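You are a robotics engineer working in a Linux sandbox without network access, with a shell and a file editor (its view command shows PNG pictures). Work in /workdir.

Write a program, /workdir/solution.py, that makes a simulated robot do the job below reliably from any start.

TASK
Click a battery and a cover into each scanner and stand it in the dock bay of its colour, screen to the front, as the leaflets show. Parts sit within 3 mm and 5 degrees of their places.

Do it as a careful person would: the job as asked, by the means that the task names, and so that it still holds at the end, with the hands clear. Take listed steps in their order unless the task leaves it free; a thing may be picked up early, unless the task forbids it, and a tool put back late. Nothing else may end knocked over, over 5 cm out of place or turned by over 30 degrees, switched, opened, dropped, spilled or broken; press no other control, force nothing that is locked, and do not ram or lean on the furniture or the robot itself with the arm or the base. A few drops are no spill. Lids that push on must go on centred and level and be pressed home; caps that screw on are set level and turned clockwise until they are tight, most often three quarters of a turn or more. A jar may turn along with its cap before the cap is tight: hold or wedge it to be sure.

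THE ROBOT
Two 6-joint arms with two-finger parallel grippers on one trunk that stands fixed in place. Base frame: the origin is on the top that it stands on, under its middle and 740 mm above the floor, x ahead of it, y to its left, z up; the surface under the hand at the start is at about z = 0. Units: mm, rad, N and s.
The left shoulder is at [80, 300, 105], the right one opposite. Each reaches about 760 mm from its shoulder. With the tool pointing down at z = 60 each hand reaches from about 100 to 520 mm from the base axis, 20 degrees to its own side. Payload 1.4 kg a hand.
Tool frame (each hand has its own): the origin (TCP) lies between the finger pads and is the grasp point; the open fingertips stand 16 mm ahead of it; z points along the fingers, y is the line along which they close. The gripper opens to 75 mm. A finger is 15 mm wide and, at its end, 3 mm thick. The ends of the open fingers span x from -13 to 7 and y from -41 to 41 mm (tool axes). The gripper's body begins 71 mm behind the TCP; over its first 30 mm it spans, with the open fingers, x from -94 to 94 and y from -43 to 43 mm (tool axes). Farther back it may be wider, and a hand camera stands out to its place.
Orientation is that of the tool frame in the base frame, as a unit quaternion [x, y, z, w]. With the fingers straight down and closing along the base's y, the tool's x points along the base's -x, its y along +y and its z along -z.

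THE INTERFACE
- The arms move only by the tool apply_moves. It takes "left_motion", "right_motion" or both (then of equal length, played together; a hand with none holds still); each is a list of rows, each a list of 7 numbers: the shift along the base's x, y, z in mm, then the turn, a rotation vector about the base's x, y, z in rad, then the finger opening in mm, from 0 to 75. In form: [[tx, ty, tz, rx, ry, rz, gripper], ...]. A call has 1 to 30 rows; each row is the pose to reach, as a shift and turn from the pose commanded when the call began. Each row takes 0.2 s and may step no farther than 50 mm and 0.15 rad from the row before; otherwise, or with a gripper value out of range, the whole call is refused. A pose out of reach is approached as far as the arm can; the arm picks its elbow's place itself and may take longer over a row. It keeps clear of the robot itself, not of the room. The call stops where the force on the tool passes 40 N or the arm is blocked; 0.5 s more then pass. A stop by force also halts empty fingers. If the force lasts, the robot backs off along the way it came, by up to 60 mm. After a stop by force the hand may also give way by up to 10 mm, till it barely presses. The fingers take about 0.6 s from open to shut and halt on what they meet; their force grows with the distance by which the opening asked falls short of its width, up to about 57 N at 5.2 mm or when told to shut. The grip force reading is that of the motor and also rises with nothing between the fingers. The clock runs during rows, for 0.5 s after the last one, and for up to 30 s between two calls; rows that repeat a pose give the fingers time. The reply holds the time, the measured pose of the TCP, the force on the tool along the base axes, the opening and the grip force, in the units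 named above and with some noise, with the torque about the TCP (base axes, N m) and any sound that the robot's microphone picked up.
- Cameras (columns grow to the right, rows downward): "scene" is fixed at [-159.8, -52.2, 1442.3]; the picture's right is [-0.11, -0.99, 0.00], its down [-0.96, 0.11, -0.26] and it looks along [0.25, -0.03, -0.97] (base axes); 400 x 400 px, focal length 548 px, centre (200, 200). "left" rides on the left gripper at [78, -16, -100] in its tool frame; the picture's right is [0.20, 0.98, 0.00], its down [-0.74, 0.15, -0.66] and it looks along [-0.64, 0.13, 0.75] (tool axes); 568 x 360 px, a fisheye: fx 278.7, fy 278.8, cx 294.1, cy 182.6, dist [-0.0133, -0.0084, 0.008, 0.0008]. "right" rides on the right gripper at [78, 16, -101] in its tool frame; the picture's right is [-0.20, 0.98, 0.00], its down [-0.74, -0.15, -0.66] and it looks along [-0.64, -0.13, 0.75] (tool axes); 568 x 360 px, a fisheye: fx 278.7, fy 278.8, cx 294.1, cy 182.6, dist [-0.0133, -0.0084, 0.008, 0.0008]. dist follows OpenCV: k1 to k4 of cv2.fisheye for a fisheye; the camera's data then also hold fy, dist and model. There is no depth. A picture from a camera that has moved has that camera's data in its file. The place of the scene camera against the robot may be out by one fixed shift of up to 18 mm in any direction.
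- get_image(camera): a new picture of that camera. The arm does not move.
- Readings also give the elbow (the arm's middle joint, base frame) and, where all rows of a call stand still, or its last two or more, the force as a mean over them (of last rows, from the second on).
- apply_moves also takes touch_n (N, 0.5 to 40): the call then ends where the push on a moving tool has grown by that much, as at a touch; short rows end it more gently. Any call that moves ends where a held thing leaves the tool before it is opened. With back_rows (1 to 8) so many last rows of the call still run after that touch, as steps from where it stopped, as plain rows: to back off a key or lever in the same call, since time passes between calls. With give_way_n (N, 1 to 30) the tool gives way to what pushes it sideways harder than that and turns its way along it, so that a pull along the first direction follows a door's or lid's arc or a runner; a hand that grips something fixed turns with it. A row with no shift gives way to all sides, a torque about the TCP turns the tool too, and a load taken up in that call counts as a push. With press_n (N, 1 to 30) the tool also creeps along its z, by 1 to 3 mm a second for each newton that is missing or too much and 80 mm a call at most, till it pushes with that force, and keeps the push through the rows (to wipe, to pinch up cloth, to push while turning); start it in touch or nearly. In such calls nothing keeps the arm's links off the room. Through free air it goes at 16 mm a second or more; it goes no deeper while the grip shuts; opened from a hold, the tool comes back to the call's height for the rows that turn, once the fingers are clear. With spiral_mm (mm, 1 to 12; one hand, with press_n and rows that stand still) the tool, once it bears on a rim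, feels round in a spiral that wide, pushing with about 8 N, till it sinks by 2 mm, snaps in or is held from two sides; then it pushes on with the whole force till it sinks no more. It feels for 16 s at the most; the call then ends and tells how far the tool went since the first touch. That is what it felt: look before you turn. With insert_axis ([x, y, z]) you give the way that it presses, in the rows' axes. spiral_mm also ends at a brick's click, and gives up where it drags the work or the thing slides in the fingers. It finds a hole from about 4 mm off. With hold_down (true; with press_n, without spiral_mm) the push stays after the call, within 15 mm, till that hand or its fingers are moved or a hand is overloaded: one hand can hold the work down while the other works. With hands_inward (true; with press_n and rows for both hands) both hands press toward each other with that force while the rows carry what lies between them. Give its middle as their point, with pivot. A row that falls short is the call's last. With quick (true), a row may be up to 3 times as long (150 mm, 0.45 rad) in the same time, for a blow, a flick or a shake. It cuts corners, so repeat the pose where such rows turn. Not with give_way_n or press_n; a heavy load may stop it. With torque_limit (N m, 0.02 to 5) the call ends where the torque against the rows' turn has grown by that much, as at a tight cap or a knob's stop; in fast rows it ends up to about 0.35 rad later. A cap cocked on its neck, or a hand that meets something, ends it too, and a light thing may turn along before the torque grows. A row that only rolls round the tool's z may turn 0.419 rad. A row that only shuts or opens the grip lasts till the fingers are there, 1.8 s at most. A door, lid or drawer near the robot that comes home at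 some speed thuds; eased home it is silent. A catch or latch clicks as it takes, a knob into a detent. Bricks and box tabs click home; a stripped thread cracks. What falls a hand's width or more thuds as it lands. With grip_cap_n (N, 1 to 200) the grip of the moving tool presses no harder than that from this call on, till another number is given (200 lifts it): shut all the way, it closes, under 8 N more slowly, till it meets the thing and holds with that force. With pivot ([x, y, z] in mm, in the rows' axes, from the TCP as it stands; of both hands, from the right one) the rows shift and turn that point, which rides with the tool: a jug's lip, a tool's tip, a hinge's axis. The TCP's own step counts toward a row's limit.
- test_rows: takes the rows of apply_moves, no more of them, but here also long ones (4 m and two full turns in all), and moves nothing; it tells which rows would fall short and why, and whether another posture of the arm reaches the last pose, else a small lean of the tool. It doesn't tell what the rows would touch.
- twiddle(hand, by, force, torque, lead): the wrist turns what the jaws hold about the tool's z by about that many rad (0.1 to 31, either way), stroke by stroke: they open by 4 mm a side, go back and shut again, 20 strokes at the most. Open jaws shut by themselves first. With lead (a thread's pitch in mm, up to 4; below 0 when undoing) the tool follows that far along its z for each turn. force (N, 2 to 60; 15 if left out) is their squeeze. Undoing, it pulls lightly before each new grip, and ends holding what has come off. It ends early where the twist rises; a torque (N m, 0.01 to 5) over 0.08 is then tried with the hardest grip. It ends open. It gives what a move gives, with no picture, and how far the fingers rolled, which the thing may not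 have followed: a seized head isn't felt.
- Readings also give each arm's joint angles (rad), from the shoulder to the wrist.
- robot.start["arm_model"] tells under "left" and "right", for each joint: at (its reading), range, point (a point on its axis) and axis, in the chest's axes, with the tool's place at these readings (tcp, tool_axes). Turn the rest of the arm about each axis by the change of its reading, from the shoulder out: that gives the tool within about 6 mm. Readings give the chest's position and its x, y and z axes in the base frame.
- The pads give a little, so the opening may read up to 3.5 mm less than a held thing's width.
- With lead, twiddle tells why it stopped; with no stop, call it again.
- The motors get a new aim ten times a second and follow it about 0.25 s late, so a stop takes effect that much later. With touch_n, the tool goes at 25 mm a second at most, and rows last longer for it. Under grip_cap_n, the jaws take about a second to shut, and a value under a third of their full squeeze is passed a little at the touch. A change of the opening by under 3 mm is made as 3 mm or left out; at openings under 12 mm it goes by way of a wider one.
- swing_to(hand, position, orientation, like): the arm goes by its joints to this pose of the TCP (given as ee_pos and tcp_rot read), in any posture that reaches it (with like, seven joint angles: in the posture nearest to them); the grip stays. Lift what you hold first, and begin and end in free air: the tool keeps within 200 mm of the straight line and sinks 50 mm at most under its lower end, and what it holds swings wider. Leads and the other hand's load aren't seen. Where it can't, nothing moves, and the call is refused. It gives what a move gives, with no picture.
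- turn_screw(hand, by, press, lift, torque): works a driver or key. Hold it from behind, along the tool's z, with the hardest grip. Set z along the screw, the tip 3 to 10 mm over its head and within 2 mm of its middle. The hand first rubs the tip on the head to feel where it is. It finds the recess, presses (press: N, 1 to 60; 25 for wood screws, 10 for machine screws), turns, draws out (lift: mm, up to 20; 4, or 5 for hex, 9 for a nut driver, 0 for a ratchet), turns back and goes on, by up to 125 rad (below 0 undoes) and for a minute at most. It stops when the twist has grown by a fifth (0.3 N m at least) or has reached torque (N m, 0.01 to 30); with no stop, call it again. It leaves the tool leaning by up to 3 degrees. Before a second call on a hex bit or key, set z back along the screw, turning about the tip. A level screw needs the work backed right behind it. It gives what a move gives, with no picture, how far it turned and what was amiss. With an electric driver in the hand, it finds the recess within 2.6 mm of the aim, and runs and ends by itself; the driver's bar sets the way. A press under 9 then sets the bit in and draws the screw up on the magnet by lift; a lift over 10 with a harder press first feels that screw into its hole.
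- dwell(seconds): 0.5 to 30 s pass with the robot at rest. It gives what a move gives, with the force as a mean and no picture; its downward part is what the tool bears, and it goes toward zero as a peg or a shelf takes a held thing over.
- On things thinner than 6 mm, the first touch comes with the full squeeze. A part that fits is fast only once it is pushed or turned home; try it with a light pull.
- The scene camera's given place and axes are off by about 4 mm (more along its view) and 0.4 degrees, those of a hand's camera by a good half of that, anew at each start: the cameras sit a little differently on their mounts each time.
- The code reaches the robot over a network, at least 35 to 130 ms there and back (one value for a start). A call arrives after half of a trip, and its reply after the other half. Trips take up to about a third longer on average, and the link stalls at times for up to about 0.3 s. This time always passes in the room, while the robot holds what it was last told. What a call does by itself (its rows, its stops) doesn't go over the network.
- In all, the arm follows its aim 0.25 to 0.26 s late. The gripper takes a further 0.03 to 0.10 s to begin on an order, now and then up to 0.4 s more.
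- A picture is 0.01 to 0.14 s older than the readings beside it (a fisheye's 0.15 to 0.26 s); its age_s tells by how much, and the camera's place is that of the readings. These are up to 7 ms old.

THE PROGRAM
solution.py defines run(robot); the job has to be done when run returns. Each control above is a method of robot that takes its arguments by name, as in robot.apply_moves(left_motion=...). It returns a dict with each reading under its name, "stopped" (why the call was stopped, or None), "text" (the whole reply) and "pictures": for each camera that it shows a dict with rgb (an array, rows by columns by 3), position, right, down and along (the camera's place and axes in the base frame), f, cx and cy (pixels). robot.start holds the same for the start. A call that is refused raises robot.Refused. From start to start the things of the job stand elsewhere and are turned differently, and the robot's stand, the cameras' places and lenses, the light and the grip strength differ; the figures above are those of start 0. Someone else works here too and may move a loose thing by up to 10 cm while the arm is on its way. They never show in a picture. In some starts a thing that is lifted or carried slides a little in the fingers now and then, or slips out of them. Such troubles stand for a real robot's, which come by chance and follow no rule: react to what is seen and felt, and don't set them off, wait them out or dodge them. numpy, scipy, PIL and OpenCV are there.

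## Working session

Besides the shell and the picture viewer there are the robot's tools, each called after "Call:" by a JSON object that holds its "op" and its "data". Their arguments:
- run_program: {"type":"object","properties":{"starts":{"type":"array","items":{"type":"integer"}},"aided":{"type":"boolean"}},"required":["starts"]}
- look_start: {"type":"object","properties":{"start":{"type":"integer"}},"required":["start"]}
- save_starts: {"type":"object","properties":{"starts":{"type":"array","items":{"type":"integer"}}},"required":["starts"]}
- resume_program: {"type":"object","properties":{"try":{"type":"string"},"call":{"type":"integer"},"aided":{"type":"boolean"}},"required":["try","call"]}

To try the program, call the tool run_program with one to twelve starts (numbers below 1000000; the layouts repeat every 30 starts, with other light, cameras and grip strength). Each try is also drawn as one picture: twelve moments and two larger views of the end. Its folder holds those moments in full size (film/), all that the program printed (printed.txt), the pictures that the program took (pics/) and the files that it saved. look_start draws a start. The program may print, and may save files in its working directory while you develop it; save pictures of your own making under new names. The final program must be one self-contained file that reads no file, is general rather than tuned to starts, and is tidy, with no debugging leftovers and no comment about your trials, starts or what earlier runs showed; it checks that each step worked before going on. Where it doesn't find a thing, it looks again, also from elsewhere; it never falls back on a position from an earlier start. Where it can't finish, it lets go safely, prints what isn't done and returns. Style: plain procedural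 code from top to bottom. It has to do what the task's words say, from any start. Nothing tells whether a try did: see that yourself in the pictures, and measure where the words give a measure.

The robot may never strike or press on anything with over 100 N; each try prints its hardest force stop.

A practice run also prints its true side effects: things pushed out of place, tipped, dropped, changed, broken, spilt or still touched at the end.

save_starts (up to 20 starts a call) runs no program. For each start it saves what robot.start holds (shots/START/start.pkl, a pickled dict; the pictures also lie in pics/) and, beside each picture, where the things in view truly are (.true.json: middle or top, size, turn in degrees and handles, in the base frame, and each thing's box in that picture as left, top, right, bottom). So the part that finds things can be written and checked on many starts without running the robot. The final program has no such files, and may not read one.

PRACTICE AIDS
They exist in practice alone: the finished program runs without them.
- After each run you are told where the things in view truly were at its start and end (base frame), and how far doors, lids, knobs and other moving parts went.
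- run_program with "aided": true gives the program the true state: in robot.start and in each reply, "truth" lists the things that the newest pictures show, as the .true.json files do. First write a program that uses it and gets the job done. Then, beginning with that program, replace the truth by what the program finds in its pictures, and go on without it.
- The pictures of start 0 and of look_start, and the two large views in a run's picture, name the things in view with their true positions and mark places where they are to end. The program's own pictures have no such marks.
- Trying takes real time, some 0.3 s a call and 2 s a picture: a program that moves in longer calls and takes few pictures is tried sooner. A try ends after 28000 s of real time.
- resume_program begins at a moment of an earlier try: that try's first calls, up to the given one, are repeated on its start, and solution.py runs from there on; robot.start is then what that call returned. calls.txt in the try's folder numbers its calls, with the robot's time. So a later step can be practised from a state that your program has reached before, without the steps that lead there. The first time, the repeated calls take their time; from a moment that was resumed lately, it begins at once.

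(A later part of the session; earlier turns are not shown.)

```bash
cd /workdir && cat src/70_job.py dev_log.py dev.sh tr.sh lg.sh ed.py off.py sn.py; ls runs; df -h . | tail -1
```

```text
# ---------------------------------------------------------------- the job

def move(thing, spots, costs):
    """Brings a thing to a cheap one of these spots, or a step toward it."""
    hand, way, spot = plan_move(thing, spots, costs)
    pick_up(hand, thing, way)
    put_down(hand, spot)


def bring_to_middle(scanner):
    """Moves a scanner to where both hands can work at it, or first moves what lies in the way there."""
    loose = [thing for thing in things if thing["kind"] != "dock" and not thing.get("docked")]
    spots = table_spots(range(200, 321, 30), range(-80, 81, 20), range(-180, 180, 15))
    spots = spots[handy(scanner, spots, loose)]
    costs = np.hypot(spots[:, 0, 3] - 250, spots[:, 1, 3]) / 40 + np.abs(np.arctan2(spots[:, 0, 0], -spots[:, 1, 0]))
    others = [thing for thing in loose if thing is not scanner]
    blocked = np.array([room_on_table(scanner, spots, [thing for thing in things if thing is not other]) < 16
                        for other in others]).reshape(-1, len(spots))
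    if not blocked.any(0).all():
        return move(scanner, spots, np.where(blocked.any(0), np.inf, costs))
    best = (costs + 5 * blocked.sum(0)).argmin()
    blocker = others[blocked[:, best].argmax()]
    aside = table_spots(range(170, 351, 30), range(-420, 421, 30), np.degrees(yaw_of(blocker["pose"])) + np.arange(-45, 46, 15))
    balls = apply(aside, load_balls(blocker["kind"])[:, :3])
    clear = block_distance(balls, spots[best], np.array(SIZE["scanner"]) / 2).min(1) > 40
    move(blocker, aside[clear], np.linalg.norm(aside[clear, :2, 3] - blocker["pose"][:2, 3], axis=1) / 100)


def fetch(kind, scanner):
    """Takes up a battery or cover so that it can be fitted, or else lays one where it can be taken so."""
    if not all_of(kind) and not search(lambda: all_of(kind)):
        raise Trouble("no %s is to be seen" % kind)
    ways = [(hand, way) for hand in HANDS for way in grips(kind) if way["serves"] and seat_turn(hand, way["grip"], scanner, kind) is not None]
    options = [(cost, hand, way, part) for part in all_of(kind) for cost, hand, way in picks(part)]
    if not options:
        raise Trouble("no %s can be reached" % kind)
    direct = [any(option[1] == hand and option[2] is way for hand, way in ways) for option in options]
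    best = np.argmin([option[0] - 3 * straightaway for option, straightaway in zip(options, direct)])
    _, hand, way, part = options[best]
    if direct[best]:
        return pick_up(hand, part, way)
    side = 1 if kind == "battery" else -1
    spots = table_spots(range(200, 351, 30), side * np.arange(60, 421, 30), np.degrees(yaw_of(scanner["pose"])) + np.arange(-75, 76, 15))
    turned = np.abs(np.arccos(np.clip(spots[:, :2, 0] @ scanner["pose"][:2, 0], -1, 1)))
    move(part, spots, np.hypot(spots[:, 0, 3] - 300, spots[:, 1, 3] - side * 220) / 100 + turned)


def go_on_holding(hand, scanner, needs):
    """Brings what a hand holds to its place, or lays it aside where the grip is no good for that."""
    thing = arms[hand]["held"]
    if thing["kind"] == needs and seat_turn(hand, thing["grip"], scanner, needs) is not None:
        return fit_part(hand, thing, scanner)
    if thing is scanner and not needs:
        if from_front(scanner):
            return stand_in_dock(hand, scanner)
        along = held_at(scanner["grip"])
        if hand != docking_hand(scanner["colour"]) and along < 10 and scanner["grip"][0, 1] < -0.9:
            return hand_over(hand, scanner, docking_grip(OTHER[hand], scanner["colour"], max(along + 46, 30)))
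    lay_aside(hand)


def next_step(colour):
    """Does the next thing that the scanner of this colour needs."""
    if missing() > world["missed"]:
        search(lambda: missing() <= world["missed"], world["last seen"])
    world["missed"] = missing()
    for kind, name in (("dock", None), ("scanner", colour)):
        known = find(kind, name)
        if not search(lambda: find(kind, name) and not find(kind, name)["lost"], known and known["pose"]):
            raise Trouble("the %s is not to be seen" % kind)
    scanner = find("scanner", colour)
    if scanner.get("docked"):
        return
    needs = next((kind for kind in SEAT if scanner.get(kind) != "home"), None)
    for hand in HANDS:
        if arms[hand]["held"]:
            return go_on_holding(hand, scanner, needs)
    if scanner.get(needs):
        return press_home(scanner, needs)
    takes = [pick for pick in picks(scanner, hands=[OTHER[docking_hand(colour)]]) if pick[2]["serves"]]
    if not handy(scanner, scanner["pose"][None], [scanner])[0] or not (needs or takes):
        bring_to_middle(scanner)
    elif needs:
        fetch(needs, scanner)
    else:
        pick_up(takes[0][1], scanner, takes[0][2])


def recover():
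    """Frees the hands after a step has failed, and notes what has slipped from them."""
    for hand in sorted(HANDS, key=lambda hand: bool(arms[hand]["held"])):
        arm = arms[hand]
        relax(hand)
        command(hand, [arm["q"] + arm["play"]] * 2)
        if tool_pose(hand)[2, 3] < 50 or clearance(hand, true_joints(hand), arm["gap"], load_of(hand))[0] < 12:
            withdraw(hand, up=35) if arm["held"] else withdraw(hand, back=45)


def attempt(step, *arguments):
    """Runs a step. Where it fails, says why and frees the hands."""
    for action in (lambda: step(*arguments), recover, recover):
        try:
            return action()
        except Trouble as trouble:
            world["troubles"] += 1
            print("Trouble:", trouble)


def docked(colour):
    return any(scanner.get("docked") for scanner in all_of("scanner", colour))


def work():
    for colour in COLOURS:
        patience = world["troubles"] + 8
        for _ in range(45):
            if not docked(colour) and world["troubles"] < patience:
                attempt(next_step, colour)
    for step in (lay_aside, lay_aside, lay_aside, park, park):
        for hand in HANDS:
            if bool(arms[hand]["held"]) == (step is lay_aside):
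                attempt(step, hand)
    left = [colour for colour in COLOURS if not docked(colour)]
    print("Not done: the scanners " + ", ".join(left) if left else "All four scanners stand in their bays.")


def run(robot):
    world.update(robot=robot, lens=robot.start["pictures"], spread=np.zeros((30 + 3 * SLOTS,) * 2), looks=0, clicks=0, troubles=0)
    world.update({"snags": [], "missed": 0, "last seen": None})
    for hand in HANDS:
        set_up_arm(hand, robot.start)
    work()


# ---- dev hooks
import pickle, copy, time, traceback, os
np.set_printoptions(precision=2, suppress=True, linewidth=200)
OUT = open('out.txt', 'w', buffering=1); DEPTH = [0]; CALLS = [0]; NOW = [0.]; LAST = {}
T0 = time.time(); QLOG = []
def say(*a): print(f'{CALLS[0]:4d} {NOW[0]:4.0f} {time.time() - T0:4.0f}', ' ' * DEPTH[0], *a, file=OUT)
def brief(a):
    if isinstance(a, dict): return (a.get('colour') or '') + a['kind'] + str(a['pose'][:2, 3].round()) if 'kind' in a else 'pic' if 'rgb' in a else 'way%.1f' % a.get('cost', 0)
    if isinstance(a, np.ndarray): return str(a[:3, 3].round()) if a.shape == (4, 4) else 'arr'
    return 'fn' if callable(a) else str(a)[:30] if not isinstance(a, (list, tuple)) else '[..]'
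def traced(name):
    f = globals()[name]
    def g(*a, **k):
        say(name, *map(brief, a)); DEPTH[0] += 1
        try: return f(*a, **k)
        except Trouble as e:
            if not hasattr(e, 'said'):
                say('TROUBLE', e); e.said = 1
                say('truth', *['%s(%d,%d,%d %d/%d)' % (t['name'].split()[-1][0], *t['centre'], t['yaw'], t.get('tilt') or 0) for t in LAST.get('truth', []) if 'trial' not in t['name'] and 'leaf' not in t['name']])
            raise
        finally: DEPTH[0] -= 1
    globals()[name] = g if name != 'search' else lambda done, near=None: done() or g(done, near)
class Spy:
    def __init__(s, r): s.r = r; s.start = r.start; s.Refused = r.Refused
    def __getattr__(s, n):
        def f(**k):
            CALLS[0] += 1; r = getattr(s.r, n)(**k); NOW[0] = r.get('t', NOW[0])
            if 'truth' in r: LAST['truth'] = r['truth']
            if n == 'apply_moves':
                LAST['reply'] = r
                if r['stopped']: say('STOP', r['stopped'])
            if 1:
                for line in r['text'].split('\n'):
                    if any(w in line.lower() for w in ('sound', 'click', 'thud', 'heard')) or n == 'apply_moves' and any(w in line for w in ('short', 'command', 'slid', 'reach')) and not r['stopped']: say('SOUND', line[:300])
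            if n == 'test_rows':
                for key in r:
                    if 'fall short' in key: say('REFUSED', str(r[key])[:150])
            return r
        return f
_take = take_picture
def take_picture(hand):
    p = _take(hand); os.makedirs('snap', exist_ok=True)
    pickle.dump((hand, {k: v for k, v in p.items() if k not in ('soft', 'tones')}, arms, things, {k: v for k, v in world.items() if k not in ('robot', 'lens')}), open(f'snap/{CALLS[0]}.pkl', 'wb'))
    return p
_fit = fit
def fit(picture, pieces, expected, spread, others, guess=None, reaches=(10, 6, 3, 2)):
    f = LAST['fit'] = _fit(picture, pieces, expected, spread, others, guess, reaches); return f
_glance = glance
def glance(picture, target):
    hand = picture['hand']; b = inverse(tool_pose(hand)) @ target['pose']
    try: return _glance(picture, target)
    finally: say('look', brief(target), 'q%.2f s%.2f' % (LAST['fit']['quality'], LAST['fit']['share']), 'change', untwist(inverse(b) @ inverse(tool_pose(hand)) @ target['pose']) * [1, 1, 1, 57, 57, 57], status(hand, target))
def status(hand, target):
    h = arms[hand]['held']
    if not h: return ''
    seat = bay_pose(h['colour']) @ shift(*FOOT) if target['kind'] == 'dock' else seat_of(target['pose'], h['kind'])
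    r = untwist(inverse(seat) @ h['pose'] @ shift(*FOOT if target['kind'] == 'dock' else ()))
    if abs(r[5]) > 2: r = untwist(inverse(seat @ flat(0, 0, np.pi)) @ h['pose'])
    return 'REL %s F %s' % ((r * [1, 1, 1, 57, 57, 57]).round(1), arms[hand]['force'])
_hold = check_hold
def check_hold(picture):
    t = arms[picture['hand']]['held']; b = t['grip']
    try: _hold(picture)
    finally: say('hold', 'q%.2f s%.2f' % (LAST['fit']['quality'], LAST['fit']['share']), 'gap', arms[picture['hand']]['gap'], 'change', untwist(inverse(b) @ t['grip']) * [1, 1, 1, 57, 57, 57])
_nudge = nudge
def nudge(hand, goal, within, point, m):
    d, c = np.linalg.norm(m * miss_of(hand, goal, point)), CALLS[0]; _nudge(hand, goal, within, point, m)
    say('nudge %.1f -> %.1f in %d' % (d, np.linalg.norm(m * miss_of(hand, goal, point)), CALLS[0] - c))
_survey = survey
def survey(picture):
    n = len(things); _survey(picture)
    say('survey', picture['hand'], n, '->', len(things), ''.join((t['colour'] or t['kind'].upper())[0] for t in things if t.get('seen') == world['looks']))
for _n in 'travel servo pick_up put_down press_home close_on let_go fit_part hand_over stand_in_dock bring_to_middle fetch move lay_aside recover search'.split(): traced(_n)
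_stands = stands_in_bay
def stands_in_bay(picture, scanner):
    r = _stands(picture, scanner); say('stands', r, 'q%.2f s%.2f' % (LAST['fit']['quality'], LAST['fit']['share']), untwist(inverse(bay_pose(scanner['colour'])) @ eye_pose(picture['hand']) @ LAST['fit']['pose']) * [1, 1, 1, 57, 57, 57], find('dock')['pose'][:2, 3]); return r
_sits = sits_in_seat
def sits_in_seat(picture, scanner, kind, within):
    r = _sits(picture, scanner, kind, within); say('sits', kind, r, 'q%.2f s%.2f' % (LAST['fit']['quality'], LAST['fit']['share']), untwist(inverse(seat_of(scanner['pose'], kind)) @ eye_pose(picture['hand']) @ LAST['fit']['pose']) * [1, 1, 1, 57, 57, 57]); return r
_attempt = attempt
def attempt(step, *a):
    if world['troubles'] > 11 or NOW[0] > 1700: raise KeyboardInterrupt
    return _attempt(step, *a)
_run = run
RESUME = None
def resume(robot, name, call):
    hand, p, a, t, w = pickle.load(open(f'/workdir/runs/{name}/snap/{call}.pkl', 'rb'))
    arms.update(a); things[:] = t; world.update(w); CALLS[0] = call
    world.update(robot=robot, lens={h: p for h in HANDS})
    if arms[hand]['held']: check_hold(take_picture(hand))
    work()
def run(robot):
    try: resume(Spy(robot), *RESUME) if RESUME else _run(Spy(robot))
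    except KeyboardInterrupt: print('DEV ABORT')
    except Exception: traceback.print_exc(file=OUT)
    say('END')
#!/bin/bash
# dev.sh [run call]
cd /workdir; cat src/*.py dev_log.py > solution.py
[ -n "$1" ] && echo "RESUME = ('$1', $2)" >> solution.py
python3 -c "import ast;ast.parse(open('/workdir/solution.py').read())"
#!/bin/bash
# tr.sh run from to  : compact log
awk -v a=$2 -v b=$3 '$1>=a && $1<=b' /workdir/runs/$1/out.txt | grep -v -E "${V:-nudge}" | sed -E 's/ +/ /g; s/^ ?([0-9]+) [0-9]+ [0-9]+/\1/; s/\. / /g; s/\.\]/]/g; s/; the commanded pose.*//' | cut -c1-${W:-170}
#!/bin/bash
for r in "$@"; do echo "== $r"; grep -E 'STOP|TROUBLE|REFUSED|Error|stands|^ *[0-9]+ +[0-9]+ +[0-9]+ +(move|lay_aside|search|END)|thud|reach' /workdir/runs/$r/out.txt | grep -v 'TROUBLE the move was stopped' | cut -c1-${W:-150} | head -${N:-40}; tail -1 /workdir/runs/$r/printed.txt; done
H,A,C,L,P,X,J=['/workdir/src/'+n for n in '10_head.py 20_arm.py 30_cam.py 40_look.py 50_plan.py 60_act.py 70_job.py'.split()]
def sub(f,a,b):
    s=open(f).read(); assert s.count(a)>=1,(f,a); open(f,'w').write(s.replace(a,b))
def setdef(f,name,text):
    import re
    s=open(f).read(); i=s.index('def %s('%name); m=re.search(r'\n\n\n',s[i:]); j=i+m.start() if m else len(s.rstrip())
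    open(f,'w').write(s[:i]+text.strip('\n')+s[j:])
"""offline helpers"""
import glob,pickle,json,sys,time
exec(''.join(open(f).read() for f in sorted(glob.glob('/workdir/src/*.py'))))
np.set_printoptions(precision=2,suppress=True,linewidth=170)
def truth(s):
    T=[]
    for c in ('scene','left','right'):
        for t in json.load(open(f'/workdir/shots/{s%30}/pics/000_{c}.true.json'))['things']:
            k={'parcel scanner':'scanner','scanner battery':'battery','battery cover':'cover'}.get(t['name'])
            if k and not any(np.allclose(t['centre'],u[1]) for u in T): T.append((k,np.array(t['centre']),t['yaw']))
    return T
def overlay(picture,scale=2,only=None):
    im=cv2.resize((255*(picture['rgb']/255.)**.7).astype(np.uint8),None,fx=scale,fy=scale,interpolation=cv2.INTER_CUBIC)
    for t in things:
        o=outline(picture,shape_of(t),inverse(eye_pose(picture['hand']))@t['pose'],surroundings(picture,t))
        if len(o['points'])==0: continue
        f,q=match(picture,o,2)
        for uv,f,q in zip(o['pixels'],f,q):
            cv2.circle(im,tuple(((uv+.5)*scale*4-2).astype(int)),4,(0,255,0) if abs(f)<0.7 and q>.5 else (255,255,0) if abs(f)<1.3 and q>.5 else (255,0,255),-1,cv2.LINE_AA,2)
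    return np.ascontiguousarray(im[::-1,::-1,::-1])
def tile(ims,cols,out):
    ims=list(ims)
    while len(ims)%cols: ims.append(ims[0]*0)
    cv2.imwrite(out,np.vstack([np.hstack(ims[r:r+cols]) for r in range(0,len(ims),cols)]))
def load_layout(s):
    st=pickle.load(open(f'/workdir/shots/{s}/start.pkl','rb')); things.clear()
    world.update(spread=np.zeros((30+3*SLOTS,)*2),looks=0,snags=[])
    for h in HANDS: set_up_arm(h,st)
    T=truth(s); sc=sorted([t for t in T if t[0]=='scanner'],key=lambda t:-t[1][1])
    for t,c in zip(sc,('green','red','blue','yellow')): things.append(new_thing('scanner',c,flat(*t[1][:2],np.radians(t[2]))))
    for t in T:
        if t[0]!='scanner': things.append(new_thing(t[0],None,flat(*t[1][:2],np.radians(t[2]))))
    L={tuple(t['centre']) for c in ('scene','left','right') for t in json.load(open(f'/workdir/shots/{s}/pics/000_{c}.true.json'))['things'] if t['name']=='leaflet'}
    m=np.mean(list(L),0); things.append(new_thing('dock',None,flat(411 if m[0]<580 else 465,m[1],-np.pi/2)))
    return st

def load_snap(run,call):
    hand,p,a,t,w=pickle.load(open(f'/workdir/runs/{run}/snap/{call}.pkl','rb'))
    arms.clear(); arms.update(a); things[:]=t; world.setdefault('snags',[]); world.update(w)
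    soft=cv2.GaussianBlur(p['rgb'].astype(np.float32),(0,0),0.6)
    return dict(p,soft=soft,tones=tones(soft))
"""python3 sn.py run cols scale [raw] call..."""
exec(open('/workdir/off.py').read())
run_,cols,sc=sys.argv[1],int(sys.argv[2]),float(sys.argv[3]); ims=[]
for c in sys.argv[4:]:
    p=load_snap(run_,c.rstrip('r'))
    if c.endswith('r'): things.clear()
    im=overlay(p,2); im=cv2.resize(im,None,fx=sc/2,fy=sc/2,interpolation=cv2.INTER_AREA)
    cv2.putText(im,c,(5,20),0,0.6,(0,255,255),2); ims.append(im)
tile(ims,cols,'/workdir/tmp/a.png')
002_start1
004_start0
005_start0
005_start14
005_start3
006_start5
007_start5
008_start1
008_start10
008_start2
008_start4
008_start5
008_start7
009_start7
010_start2
010_start7
011_start7
012_start7
013_start7
014_start32
014_start35
014_start38
014_start40
015_start32
015_start35
015_start38
015_start40
016_start32
017_start35
018_start32
018_start38
018_start41
018_start42
018_start43
018_start44
019_start41
019_start43
020_start45
020_start46
020_start47
020_start48
020_start49
020_start50
020_start51
020_start52
020_start53
020_start54
020_start55
020_start56
/dev/vda        252G  9.0G   73G  12% /
```

```bash
cd /workdir && ls runs/020_start45 runs/020_start45/film; for r in runs/020_*; do echo $r; grep -E 'stands' $r/out.txt | sed -E 's/ +/ /g' | cut -c1-120; done
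```

```text
runs/020_start45:
calls.txt
film
film.png
out.txt
pics
printed.txt
snap
solution.py

runs/020_start45/film:
00_0s.png
01_32s.png
02_68s.png
03_103s.png
04_148s.png
05_218s.png
06_302s.png
07_415s.png
08_566s.png
09_666s.png
10_780s.png
11_881s.png
runs/020_start45
 177 197 279 stands True q0.99 s0.81 [ 0.27 -0.44 -1.43 -0.58 0.34 -0.09] [407.03 -11.83]
 381 429 577 stands True q0.94 s0.82 [ 0.99 0.55 -0.82 -0.57 1.62 -0.28] [407.1 -13. ]
 601 678 862 stands True q0.82 s0.82 [-0.49 0.49 4.12 3.76 0.77 0.07] [407.01 -13.09]
 794 878 1088 stands True q0.87 s0.81 [-1.01 -1.61 -1.55 -0.29 0.24 -0.11] [406.98 -13.18]
runs/020_start46
 244 308 358 stands False q0.00 s0.00 [-0. 0. -0. -0. -0. -0.] [ 455.89 -162.46]
 247 315 364 stands False q0.03 s0.57 [-2.21 -0.12 0.67 0.02 0.3 -0.15] [ 455.85 -162.45]
 252 326 375 stands False q0.02 s0.87 [-0.25 0.78 0.45 -0.57 -0.15 0.13] [ 455.85 -162.46]
 259 340 385 stands False q0.01 s0.42 [ 0.42 -0.02 -0.4 0.36 -0.08 0.32] [ 455.81 -162.56]
 262 344 390 stands False q0.00 s0.00 [ 0. 0. 0. -0. 0. -0.] [ 455.8 -162.55]
 265 349 396 stands False q0.01 s0.86 [ 0.86 -0.37 -1.29 1.3 -0.43 0.79] [ 455.79 -162.54]
 271 362 406 stands False q0.08 s0.86 [-0.46 -0.35 -0.94 2.5 3.09 -0.34] [ 455.78 -162.54]
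 274 365 412 stands False q0.00 s0.39 [ 0. -0. -0.01 0. -0. 0. ] [ 455.77 -162.43]
 277 372 418 stands False q0.00 s0.00 [ 0. -0. -0. 0. -0. 0.] [ 455.78 -162.43]
 280 376 424 stands False q0.00 s0.00 [-0. -0. 0. 0. -0. -0.] [ 455.77 -162.47]
 285 383 433 stands False q0.00 s0.00 [-0. -0. -0. -0. -0. 0.] [ 455.78 -162.48]
 288 390 440 stands False q0.04 s0.61 [-3.05 0.07 1.44 -0.87 -0.77 -1.39] [ 455.76 -162.49]
 293 402 449 stands False q0.02 s0.87 [ 0.26 1.05 1.21 -1.05 0.23 0.39] [ 455.76 -162.48]
 299 416 459 stands False q0.09 s0.28 [-0.71 -2.34 -2.34 0.45 -0.13 -0.23] [ 455.75 -162.52]
 302 421 466 stands False q0.01 s0.86 [ 0.37 -0.66 -0.64 0.72 -0.33 0.96] [ 455.75 -162.52]
 307 430 474 stands False q0.00 s0.00 [-0. 0. 0. -0. -0. -0.] [ 455.75 -162.52]
 310 434 481 stands False q0.00 s0.43 [ 0.08 -0.01 -0.13 0.05 0.03 0.03] [ 455.74 -162.52]
 313 438 489 stands False q0.00 s0.00 [-0. 0. -0. -0. 0. -0.] [ 455.76 -162.51]
 316 444 501 stands False q0.08 s0.58 [-1.69 2.32 0.45 0.56 0.39 -0.98] [ 455.76 -162.5 ]
 322 455 510 stands False q0.12 s0.79 [-8.38 -1.59 0.67 0.22 -2.83 0.61] [ 455.74 -162.52]
 327 461 517 stands False q0.00 s0.20 [ 0.01 0. -0. -0. 0. 0.01] [ 455.73 -162.53]
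 330 465 524 stands False q0.13 s0.81 [-8.58 -0.97 1.19 0.11 -2.98 0.64] [ 455.73 -162.52]
 333 468 529 stands False q0.00 s0.00 [-0. 0. -0. -0. -0. -0.] [ 455.72 -162.53]
 338 478 539 stands False q0.03 s0.87 [ 1.21 0.07 1.18 -1.2 0.6 0.98] [ 455.73 -162.51]
 343 490 547 stands False q0.01 s0.84 [ 0.68 0.02 -0.39 -0.74 0.01 -0.63] [ 455.72 -162.53]
 349 504 558 stands False q0.08 s0.59 [-1.8 2.66 0.62 0.63 0.61 -1.22] [ 455.73 -162.53]
 352 507 562 stands False q0.00 s0.00 [-0. -0. 0. 0. -0. -0.] [ 455.73 -162.53]
 356 512 569 stands False q0.00 s0.00 [ 0. -0. -0. 0. 0. -0.] [ 455.74 -162.44]
 359 516 574 stands False q0.11 s0.86 [-0.1 -1.25 -1.97 3.57 2.2 -0.09] [ 455.75 -162.43]
 362 520 579 stands False q0.00 s0.00 [-0. -0. 0. -0. 0. 0.] [ 455.75 -162.35]
 367 528 588 stands False q0.05 s0.06 [-0.97 -0.45 -0.03 0.17 -0.53 -0.55] [ 455.74 -162.36]
 372 534 595 stands False q0.08 s0.53 [-0.53 1.57 0.95 0.01 0.13 -0.62] [ 455.73 -162.36]
 378 547 606 stands False q0.05 s0.56 [-2.89 0.11 1.4 -1.16 -0.84 -2.01] [ 455.72 -162.37]
 381 551 612 stands False q0.03 s0.86 [-0.19 -1.46 -1.67 2.18 -0.03 0.62] [ 455.73 -162.37]
 386 562 623 stands False q0.02 s0.87 [ 0.22 0.62 0.71 -0.99 -0.08 0.58] [ 455.73 -162.38]
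 391 571 631 stands False q0.00 s0.00 [ 0. 0. -0. -0. 0. -0.] [ 455.73 -162.39]
 396 578 638 stands False q0.07 s0.04 [ 0.46 -0.25 0.17 0.01 0.16 0.24] [ 455.74 -162.38]
 399 581 642 stands False q0.01 s0.45 [-0.45 0.06 0.73 -0.31 0.02 -0.21] [ 455.74 -162.39]
 402 588 648 stands False q0.00 s0.00 [-0. 0. 0. -0. 0. -0.] [ 455.75 -162.39]
 405 592 653 stands False q0.00 s0.00 [-0. 0. -0. -0. 0. -0.] [ 455.74 -162.39]
 414 604 663 stands False q0.00 s0.00 [-0. 0. 0. -0. -0. -0.] [ 455.76 -162.38]
 417 611 669 stands False q0.04 s0.60 [-2.45 0.03 1.11 -0.78 -0.61 -1.34] [ 455.75 -162.38]
 422 622 678 stands False q0.02 s0.87 [ 0.08 0.06 0.2 -0.21 0.37 0.08] [ 455.76 -162.38]
 428 636 687 stands False q0.02 s0.18 [-0.09 0.01 0.07 -0.05 -0.05 -0.05] [ 455.75 -162.4 ]
 431 641 694 stands False q0.02 s0.86 [ 0.3 -0.84 -0.74 0.52 -0.35 0.99] [ 455.76 -162.4 ]
 437 651 701 stands False q0.00 s0.00 [0. 0. 0. 0. 0. 0.] [ 455.76 -162.4 ]
 440 655 707 stands False q0.00 s0.43 [ 0.08 -0.01 -0.13 0.06 -0.03 0.04] [ 455.75 -162.4 ]
 445 662 712 stands False q0.13 s0.31 [-3.86 -0.58 -0.03 0.12 -0.37 -1.5 ] [ 455.75 -162.4 ]
 450 668 717 stands False q0.00 s0.00 [ 0. -0. 0. -0. -0. -0.] [ 455.75 -162.41]
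 453 673 722 stands False q0.00 s0.00 [ 0. 0. 0. -0. -0. 0.] [ 455.75 -162.43]
 460 682 729 stands False q0.00 s0.00 [ 0. 0. 0. -0. 0. 0.] [ 455.75 -162.45]
 463 689 736 stands False q0.05 s0.64 [-3.11 0.07 1.42 -1.05 -0.67 -1.7 ] [ 455.74 -162.45]
 469 703 745 stands False q0.06 s0.60 [-0.68 1.42 0.67 0.05 0.3 -0.58] [ 455.74 -162.45]
 475 714 752 stands False q0.00 s0.00 [ 0. -0. 0. -0. 0. -0.] [ 455.74 -162.45]
 478 719 757 stands False q0.24 s0.25 [-4.29 -0.85 0.23 0.08 -0.4 -0.93] [ 455.74 -162.46]
 483 727 765 stands False q0.00 s0.00 [ 0. 0. 0. -0. -0. -0.] [ 455.73 -162.47]
 486 730 770 stands False q0.00 s0.74 [ 0.2 -0.02 -0.28 0.1 0.09 0.07] [ 455.73 -162.48]
 489 737 776 stands False q0.00 s0.00 [ 0. -0. -0. -0. -0. 0.] [ 455.74 -162.47]
 495 750 788 stands False q0.10 s0.25 [-0.05 -1.94 -2.29 0.57 0.08 0.04] [ 455.74 -162.46]
 499 762 798 stands False q0.00 s0.00 [0. 0. 0. 0. 0. 0.] [ 455.74 -162.46]
 504 770 805 stands False q0.00 s0.00 [ 0. 0. 0. -0. -0. 0.] [ 455.72 -162.48]
 507 776 811 stands False q0.04 s0.58 [-2.24 0.08 1.2 -0.98 -0.86 -1.41] [ 455.72 -162.48]
 513 790 821 stands False q0.06 s0.59 [-1.33 2. 0.45 0.63 0.7 -1.06] [ 455.73 -162.48]
 520 802 831 stands False q0.00 s0.00 [ 0. 0. 0. 0. -0. 0.] [ 455.72 -162.48]
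 523 807 837 stands False q0.22 s0.24 [-4.16 -0.83 0.16 0.09 -0.5 -0.63] [ 455.73 -162.49]
 528 815 845 stands False q0.00 s0.00 [ 0. 0. -0. -0. -0. 0.] [ 455.72 -162.49]
 531 818 852 stands False q0.00 s0.74 [ 0.09 -0. -0.1 0.06 -0. 0.06] [ 455.72 -162.51]
 534 825 859 stands False q0.00 s0.00 [-0. 0. -0. 0. -0. -0.] [ 455.74 -162.5 ]
 540 838 869 stands False q0.00 s0.00 [-0. 0. 0. 0. 0. 0.] [ 455.74 -162.49]
 544 849 880 stands False q0.00 s0.00 [-0. 0. 0. 0. 0. -0.] [ 455.74 -162.49]
 550 858 889 stands False q0.00 s0.09 [-0. -0. -0. -0. -0. 0.] [ 455.72 -162.52]
 560 870 903 stands False q0.00 s0.00 [ 0. 0. -0. 0. 0. -0.] [ 455.73 -162.5 ]
 571 884 922 stands False q0.00 s0.31 [ 0.02 0. -0. 0. 0. 0.01] [ 455.75 -162.49]
 583 904 937 stands False q0.00 s0.00 [0. 0. 0. 0. 0. 0.] [ 455.78 -162.44]
 598 924 951 stands False q0.10 s0.14 [-1.41 -0.22 0.42 -0.04 0.28 -0.39] [ 455.64 -162.46]
 602 932 958 stands False q0.00 s0.00 [-0. 0. 0. -0. -0. -0.] [ 455.65 -162.46]
 606 936 963 stands False q0.04 s0.53 [ 2.08 -0.1 -2.05 2.25 -0.08 1.69] [ 455.66 -162.46]
 613 954 974 stands False q0.00 s0.00 [ 0. 0. 0. -0. 0. 0.] [ 455.64 -162.46]
 630 968 989 stands False q0.00 s0.00 [-0. 0. 0. 0. -0. -0.] [ 455.59 -162.52]
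 640 985 1001 stands False q0.00 s0.00 [ 0. 0. -0. 0. 0. 0.] [ 455.63 -162.44]
 681 1022 1040 stands False q0.00 s0.00 [-0. -0. 0. -0. -0. 0.] [ 455.56 -162.49]
 726 1070 1092 stands False q0.00 s0.00 [-0. -0. 0. 0. -0. -0.] [ 455.55 -162.49]
 777 1130 1168 stands True q0.98 s0.82 [ 0.83 0.6 0.29 -0.52 -0.01 0.18] [ 455.59 -162.52]
 783 1138 1173 stands False q0.00 s0.00 [ 0. -0. -0. -0. 0. 0.] [ 455.59 -162.52]
 796 1149 1183 stands False q0.00 s0.00 [-0. 0. 0. -0. 0. 0.] [ 455.58 -162.53]
 805 1161 1193 stands False q0.00 s0.00 [ 0. -0. 0. 0. 0. -0.] [ 455.69 -162.58]
 863 1216 1247 stands False q0.00 s0.00 [-0. -0. 0. -0. -0. -0.] [ 455.69 -162.56]
 901 1258 1286 stands False q0.00 s0.00 [ 0. 0. 0. -0. -0. 0.] [ 455.69 -162.58]
 943 1306 1341 stands True q0.81 s0.82 [-0.25 -0.31 4.11 3.92 0.18 -0.18] [ 455.74 -162.57]
 947 1311 1345 stands False q0.00 s0.00 [-0. -0. 0. 0. -0. -0.] [ 455.74 -162.57]
 959 1327 1359 stands False q0.00 s0.00 [ 0. -0. -0. 0. -0. -0.] [ 455.74 -162.57]
 971 1344 1369 stands False q0.05 s0.58 [ 1.25 0.55 0.94 -0.4 0.02 0.7 ] [ 455.79 -162.44]
 988 1364 1383 stands False q0.20 s0.08 [ 0.49 0.23 1.45 -1.08 -0.68 0.27] [ 455.78 -162.47]
1001 1376 1394 stands False q0.00 s0.00 [ 0. -0. -0. 0. -0. 0.] [ 455.55 -162.32]
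1011 1391 1404 stands False q0.02 s0.41 [ 1.32 0.11 1.39 -0.71 -0.45 0.84] [ 455.56 -162.43]
1040 1420 1430 stands False q0.00 s0.00 [-0. 0. 0. 0. -0. -0.] [ 455.57 -162.37]
1083 1465 1468 stands False q0.00 s0.00 [ 0. 0. -0. 0. -0. -0.] [ 455.55 -162.39]
1142 1528 1540 stands True q0.93 s0.81 [ 1.58 -0.93 -0.08 -0.49 0.15 -0.29] [ 455.6 -162.4]
runs/020_start47
 189 232 318 stands True q0.91 s0.82 [ 0.41 -0.09 -1.78 -0.64 0.7 -0.07] [456.59 -63.6 ]
 348 414 544 stands True q0.83 s0.82 [-0.19 -0.37 -0.44 -0.69 -0.2 0.28] [456.44 -63.04]
 510 596 763 stands True q0.81 s0.82 [-0.71 0.29 3.91 3.74 0.55 -0.12] [456.38 -63.07]
runs/020_start48
 210 236 341 stands True q0.93 s0.81 [ 0.42 -0.49 -1.23 -0.61 -0.74 -0.06] [456.21 -61.62]
 445 463 611 stands True q0.83 s0.82 [-1.06 1.05 -1.51 -0.4 -1.38 0.17] [455.86 -61.61]
 620 668 841 stands True q0.82 s0.81 [-0.79 -0.48 -1.1 -0.34 -0.78 0.15] [456.03 -61.67]
runs/020_start49
 213 242 327 stands True q0.93 s0.82 [-1.55 -0.87 3.23 4.04 -0.59 0.15] [457.35 138.45]
 389 441 579 stands True q1.00 s0.80 [-0.12 -1.1 -3.01 -0.86 -0.39 0.12] [457.23 138.24]
 539 603 772 stands True q0.79 s0.81 [ 0.69 -0.72 -1.01 0.01 0.23 -0.12] [457.05 138.37]
 717 785 990 stands True q0.82 s0.82 [ 1.1 -0.28 -1.63 -0.36 0.44 -0.18] [456.9 138.36]
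runs/020_start50
 165 192 277 stands True q0.94 s0.82 [-0.45 -0.1 -0.39 -0.45 0.9 -0.12] [ 456.93 -112.7 ]
 326 379 501 stands True q0.85 s0.82 [-0.92 0.15 3.61 3.36 0.48 0.16] [ 457.03 -112.18]
 479 545 696 stands False q0.02 s0.17 [-0.16 -0. 0.02 -0.02 -0.02 -0.14] [ 456.85 -112.38]
 482 552 702 stands False q0.00 s0.00 [-0. -0. -0. -0. 0. 0.] [ 456.83 -112.42]
 485 555 705 stands False q0.00 s0.00 [ 0. -0. 0. -0. -0. 0.] [ 456.69 -112.41]
 488 558 711 stands False q0.08 s0.80 [ 0.17 -0.59 -0.53 2.89 -0.97 1.87] [ 456.69 -112.41]
 494 570 718 stands False q0.00 s0.00 [ 0. 0. -0. 0. 0. -0.] [ 456.6 -112.41]
 500 580 725 stands False q0.01 s0.82 [-2.24 -0.06 -0.09 -0.08 0.15 -2.07] [ 456.61 -112.41]
 505 588 731 stands False q0.00 s0.00 [-0. 0. 0. -0. -0. 0.] [ 456.62 -112.41]
 508 592 734 stands False q0.03 s0.23 [-0.75 0.08 0.51 -0.27 -0.23 -0.39] [ 456.63 -112.36]
 525 616 755 stands False q0.00 s0.00 [-0. 0. 0. 0. 0. 0.] [ 456.74 -112.4 ]
 531 627 763 stands False q0.00 s0.07 [ 0. 0. 0. -0. 0. 0.] [ 456.75 -112.37]
 534 632 767 stands False q0.10 s0.15 [-0.01 -0.01 -0.01 0.08 -0. -0.11] [ 456.76 -112.23]
 538 638 773 stands False q0.01 s0.53 [-0.4 -0.03 -0.14 -0.19 -0.13 0.55] [ 456.77 -112.16]
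 541 642 778 stands False q0.00 s0.00 [ 0. -0. 0. 0. -0. 0.] [ 455.48 -107.4 ]
 544 646 783 stands False q0.00 s0.00 [-0. -0. 0. 0. -0. 0.] [ 455.6 -107.58]
 547 650 787 stands False q0.11 s0.63 [-0.05 -4.45 -3.99 0.96 -0.06 0.11] [ 455.59 -107.71]
 550 654 792 stands False q0.00 s0.00 [ 0. -0. -0. -0. -0. -0.] [ 455.55 -107.44]
 553 658 797 stands False q0.00 s0.00 [0. 0. 0. 0. 0. 0.] [ 455.55 -107.44]
 556 664 802 stands False q0.08 s0.45 [ 1.63 -0.51 -1.91 -2.63 1.05 -2.69] [ 455.56 -107.64]
 561 671 808 stands False q0.01 s0.15 [-0.1 -0.01 -0.01 0. -0. -0.08] [ 455.53 -107.71]
 564 676 814 stands False q0.06 s0.19 [-0.04 -0.02 -0.03 0.17 -0.01 -0.25] [ 455.62 -107.66]
 569 685 820 stands False q0.01 s0.66 [ 0.07 0. 0. -0. 0. -0. ] [ 455.58 -107.74]
 572 690 826 stands False q0.00 s0.00 [ 0. -0. -0. 0. 0. 0.] [ 455.62 -107.81]
 575 697 831 stands False q0.01 s0.24 [-0.12 -0.01 -0.03 0.03 -0.01 -0.09] [ 455.62 -107.82]
 580 705 838 stands False q0.00 s0.00 [0. 0. 0. 0. 0. 0.] [ 455.66 -107.8 ]
 585 714 846 stands False q0.11 s0.61 [ 0.9 -4.92 -5.02 1.5 0.09 0.22] [ 455.66 -107.8 ]
 590 722 853 stands False q0.00 s0.00 [-0. -0. 0. 0. -0. 0.] [ 455.63 -107.71]
 593 726 858 stands False q0.00 s0.00 [-0. 0. 0. 0. -0. -0.] [ 455.69 -107.83]
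 596 731 864 stands False q0.00 s0.00 [ 0. -0. -0. 0. 0. 0.] [ 455.63 -107.92]
 601 736 871 stands False q0.05 s0.58 [-0.46 4.35 2.32 -0.56 0.41 -0.68] [ 455.65 -108.03]
 606 745 880 stands False q0.00 s0.07 [ 0.08 0.02 0.04 -0.03 0.03 0.05] [ 455.65 -108.04]
 609 750 885 stands False q0.00 s0.00 [ 0. 0. 0. -0. 0. -0.] [ 455.66 -108.05]
 612 753 889 stands False q0.01 s0.41 [-0.14 -0.01 -0.04 0.04 -0.02 -0.11] [ 455.64 -107.97]
 615 758 896 stands False q0.00 s0.00 [ 0. 0. -0. -0. -0. 0.] [ 455.64 -107.97]
 618 762 900 stands False q0.02 s0.74 [ 3.75 -0.24 -2. -0.89 1.38 -1.18] [ 455.64 -107.98]
 621 766 904 stands False q0.00 s0.00 [ 0. 0. -0. -0. -0. 0.] [ 455.63 -107.96]
 624 769 909 stands False q0.00 s0.00 [-0. 0. -0. -0. -0. 0.] [ 455.68 -108.08]
 627 773 915 stands False q0.00 s0.15 [ 0. 0. 0. 0. 0. -0.] [ 455.67 -108.11]
 630 776 918 stands False q0.00 s0.00 [ 0. 0. -0. -0. -0. 0.] [ 455.71 -108.18]
 635 781 924 stands False q0.05 s0.59 [-0.23 4.38 2.47 -0.54 0.58 -0.63] [ 455.72 -108.24]
 640 789 932 stands False q0.00 s0.00 [-0. -0. 0. 0. -0. -0.] [ 455.72 -108.25]
 644 796 938 stands False q0.05 s0.31 [ 1.38 0.73 0.08 -0.41 0.8 -0.79] [ 455.73 -108.26]
 664 827 963 stands False q0.14 s0.12 [ 0.77 0.03 0.86 -0.49 0.38 0.35] [ 455.6 -108.47]
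 670 839 970 stands False q0.00 s0.40 [ 0. -0. -0. -0. -0. -0.] [ 455.58 -108.48]
 673 844 974 stands False q0.00 s0.00 [ 0. -0. 0. 0. 0. 0.] [ 455.58 -108.43]
 676 848 978 stands False q0.00 s0.00 [ 0. -0. 0. 0. 0. 0.] [ 455.59 -108.43]
 679 851 981 stands False q0.10 s0.34 [-1.86 -0.89 0.2 -0.6 -0.95 -0.9 ] [ 455.59 -108.43]
 685 862 988 stands False q0.00 s0.12 [ 0. -0. -0. 0. 0. 0.] [ 455.55 -108.39]
 688 866 992 stands False q0.01 s0.76 [-0.16 -0.01 0.03 0.02 -0.05 0.25] [ 455.57 -108.42]
 691 871 997 stands False q0.00 s0.00 [ 0. 0. 0. 0. -0. 0.] [ 455.58 -108.42]
 694 875 1001 stands False q0.00 s0.00 [-0. -0. -0. 0. 0. -0.] [ 455.61 -108.59]
 697 878 1004 stands False q0.00 s0.00 [ 0. -0. 0. 0. 0. 0.] [ 455.6 -108.63]
 704 888 1010 stands False q0.00 s0.00 [-0. 0. 0. -0. -0. -0.] [ 455.6 -108.63]
 707 893 1015 stands False q0.00 s0.00 [ 0. -0. 0. 0. -0. 0.] [ 455.61 -108.63]
 710 896 1019 stands False q0.01 s0.25 [-1.15 -0. 0.18 -0.19 -0.16 -0.98] [ 455.63 -108.61]
 713 902 1027 stands False q0.00 s0.00 [ 0. 0. 0. 0. -0. 0.] [ 455.64 -108.64]
 716 905 1030 stands False q0.00 s0.00 [-0. 0. 0. 0. 0. 0.] [ 455.64 -108.64]
 719 909 1036 stands False q0.10 s0.30 [-2.36 -1.65 -0.3 -0.51 -1.07 -1.07] [ 455.64 -108.64]
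 739 938 1057 stands False q0.14 s0.22 [ 1.41 -2.23 -0.47 -0.16 0.84 0.31] [ 455.41 -108.84]
 745 950 1064 stands False q0.00 s0.41 [-0. -0. 0. 0. -0. 0.] [ 455.41 -108.85]
 748 955 1068 stands False q0.00 s0.00 [-0. 0. 0. -0. 0. -0.] [ 455.42 -108.83]
 751 959 1072 stands False q0.00 s0.00 [ 0. 0. 0. -0. 0. 0.] [ 455.42 -108.83]
 754 962 1074 stands False q0.11 s0.36 [-2.33 -1.5 -0.14 -0.55 -1.1 -1.04] [ 455.42 -108.83]
 778 1002 1100 stands False q0.02 s0.57 [-0.38 -0.09 0.04 -0.1 0.21 -1.04] [ 455.32 -109. ]
 786 1009 1107 stands False q0.03 s0.19 [-0.26 -0.04 0.02 -0.01 -0. -0.17] [ 455.37 -108.98]
 982 1225 1326 stands True q0.87 s0.81 [-1.07 -2.2 0.55 0.04 0.16 -0.03] [ 455.49 -109.27]
runs/020_start51
 183 224 300 stands True q0.95 s0.82 [ 0.66 1.32 3.48 3.68 -0.69 -0.01] [456.74 -61.6 ]
 347 397 528 stands True q0.86 s0.82 [-0.62 1.18 3.46 3.97 0.68 0.16] [456.74 -61.54]
 520 584 752 stands True q0.82 s0.80 [-0.79 -1.72 -2.45 -0.1 0.19 -0.1 ] [456.73 -61.64]
runs/020_start52
 184 198 298 stands True q0.96 s0.82 [ 0.73 -1.46 0.18 -0.03 -0.45 0. ] [455.77 -63.99]
 343 377 522 stands True q0.82 s0.81 [-0.21 -1.93 -1.09 -0.35 -0.56 -0.09] [456.26 -63.98]
 481 524 708 stands True q0.81 s0.82 [-0.04 -0.37 4.5 3.88 0.65 -0.16] [456.21 -64.09]
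 730 801 1001 stands True q0.81 s0.81 [ 1.05 -1.96 -0.34 -0.12 -0.33 -0.25] [456.18 -63.99]
runs/020_start53
 182 204 296 stands True q0.92 s0.82 [ 0.26 -0.25 3.27 3.68 -0.59 0.03] [458.22 37.31]
 470 545 696 stands True q0.83 s0.84 [0.21 0.96 3.93 3.69 0.74 0.23] [457.77 36.72]
 601 692 862 stands True q0.87 s0.82 [-0.14 0.77 2.95 2.41 0.66 0.06] [457.76 36.64]
runs/020_start54
 178 213 291 stands True q0.96 s0.80 [ 0.39 -1.01 -0.81 -0.47 -0.58 -0.16] [457.42 -11.93]
runs/020_start55
runs/020_start56
 140 158 236 stands True q0.93 s0.82 [ 0.74 0.5 4.32 3.68 -1. -0.14] [456.6 -12.03]
 298 327 454 stands True q0.90 s0.81 [ 0.25 -0.25 -0.54 -0.59 0.84 -0.14] [456.46 -11.75]
 445 486 643 stands False q0.00 s0.00 [-0. -0. -0. -0. 0. 0.] [456.58 -11.73]
 448 491 647 stands False q0.00 s0.00 [-0. -0. 0. 0. -0. -0.] [456.7 -11.63]
 504 557 730 stands True q0.82 s0.81 [-0.4 -0.08 0.18 -0.3 -1.12 -0.06] [456.9 -11.61]
```

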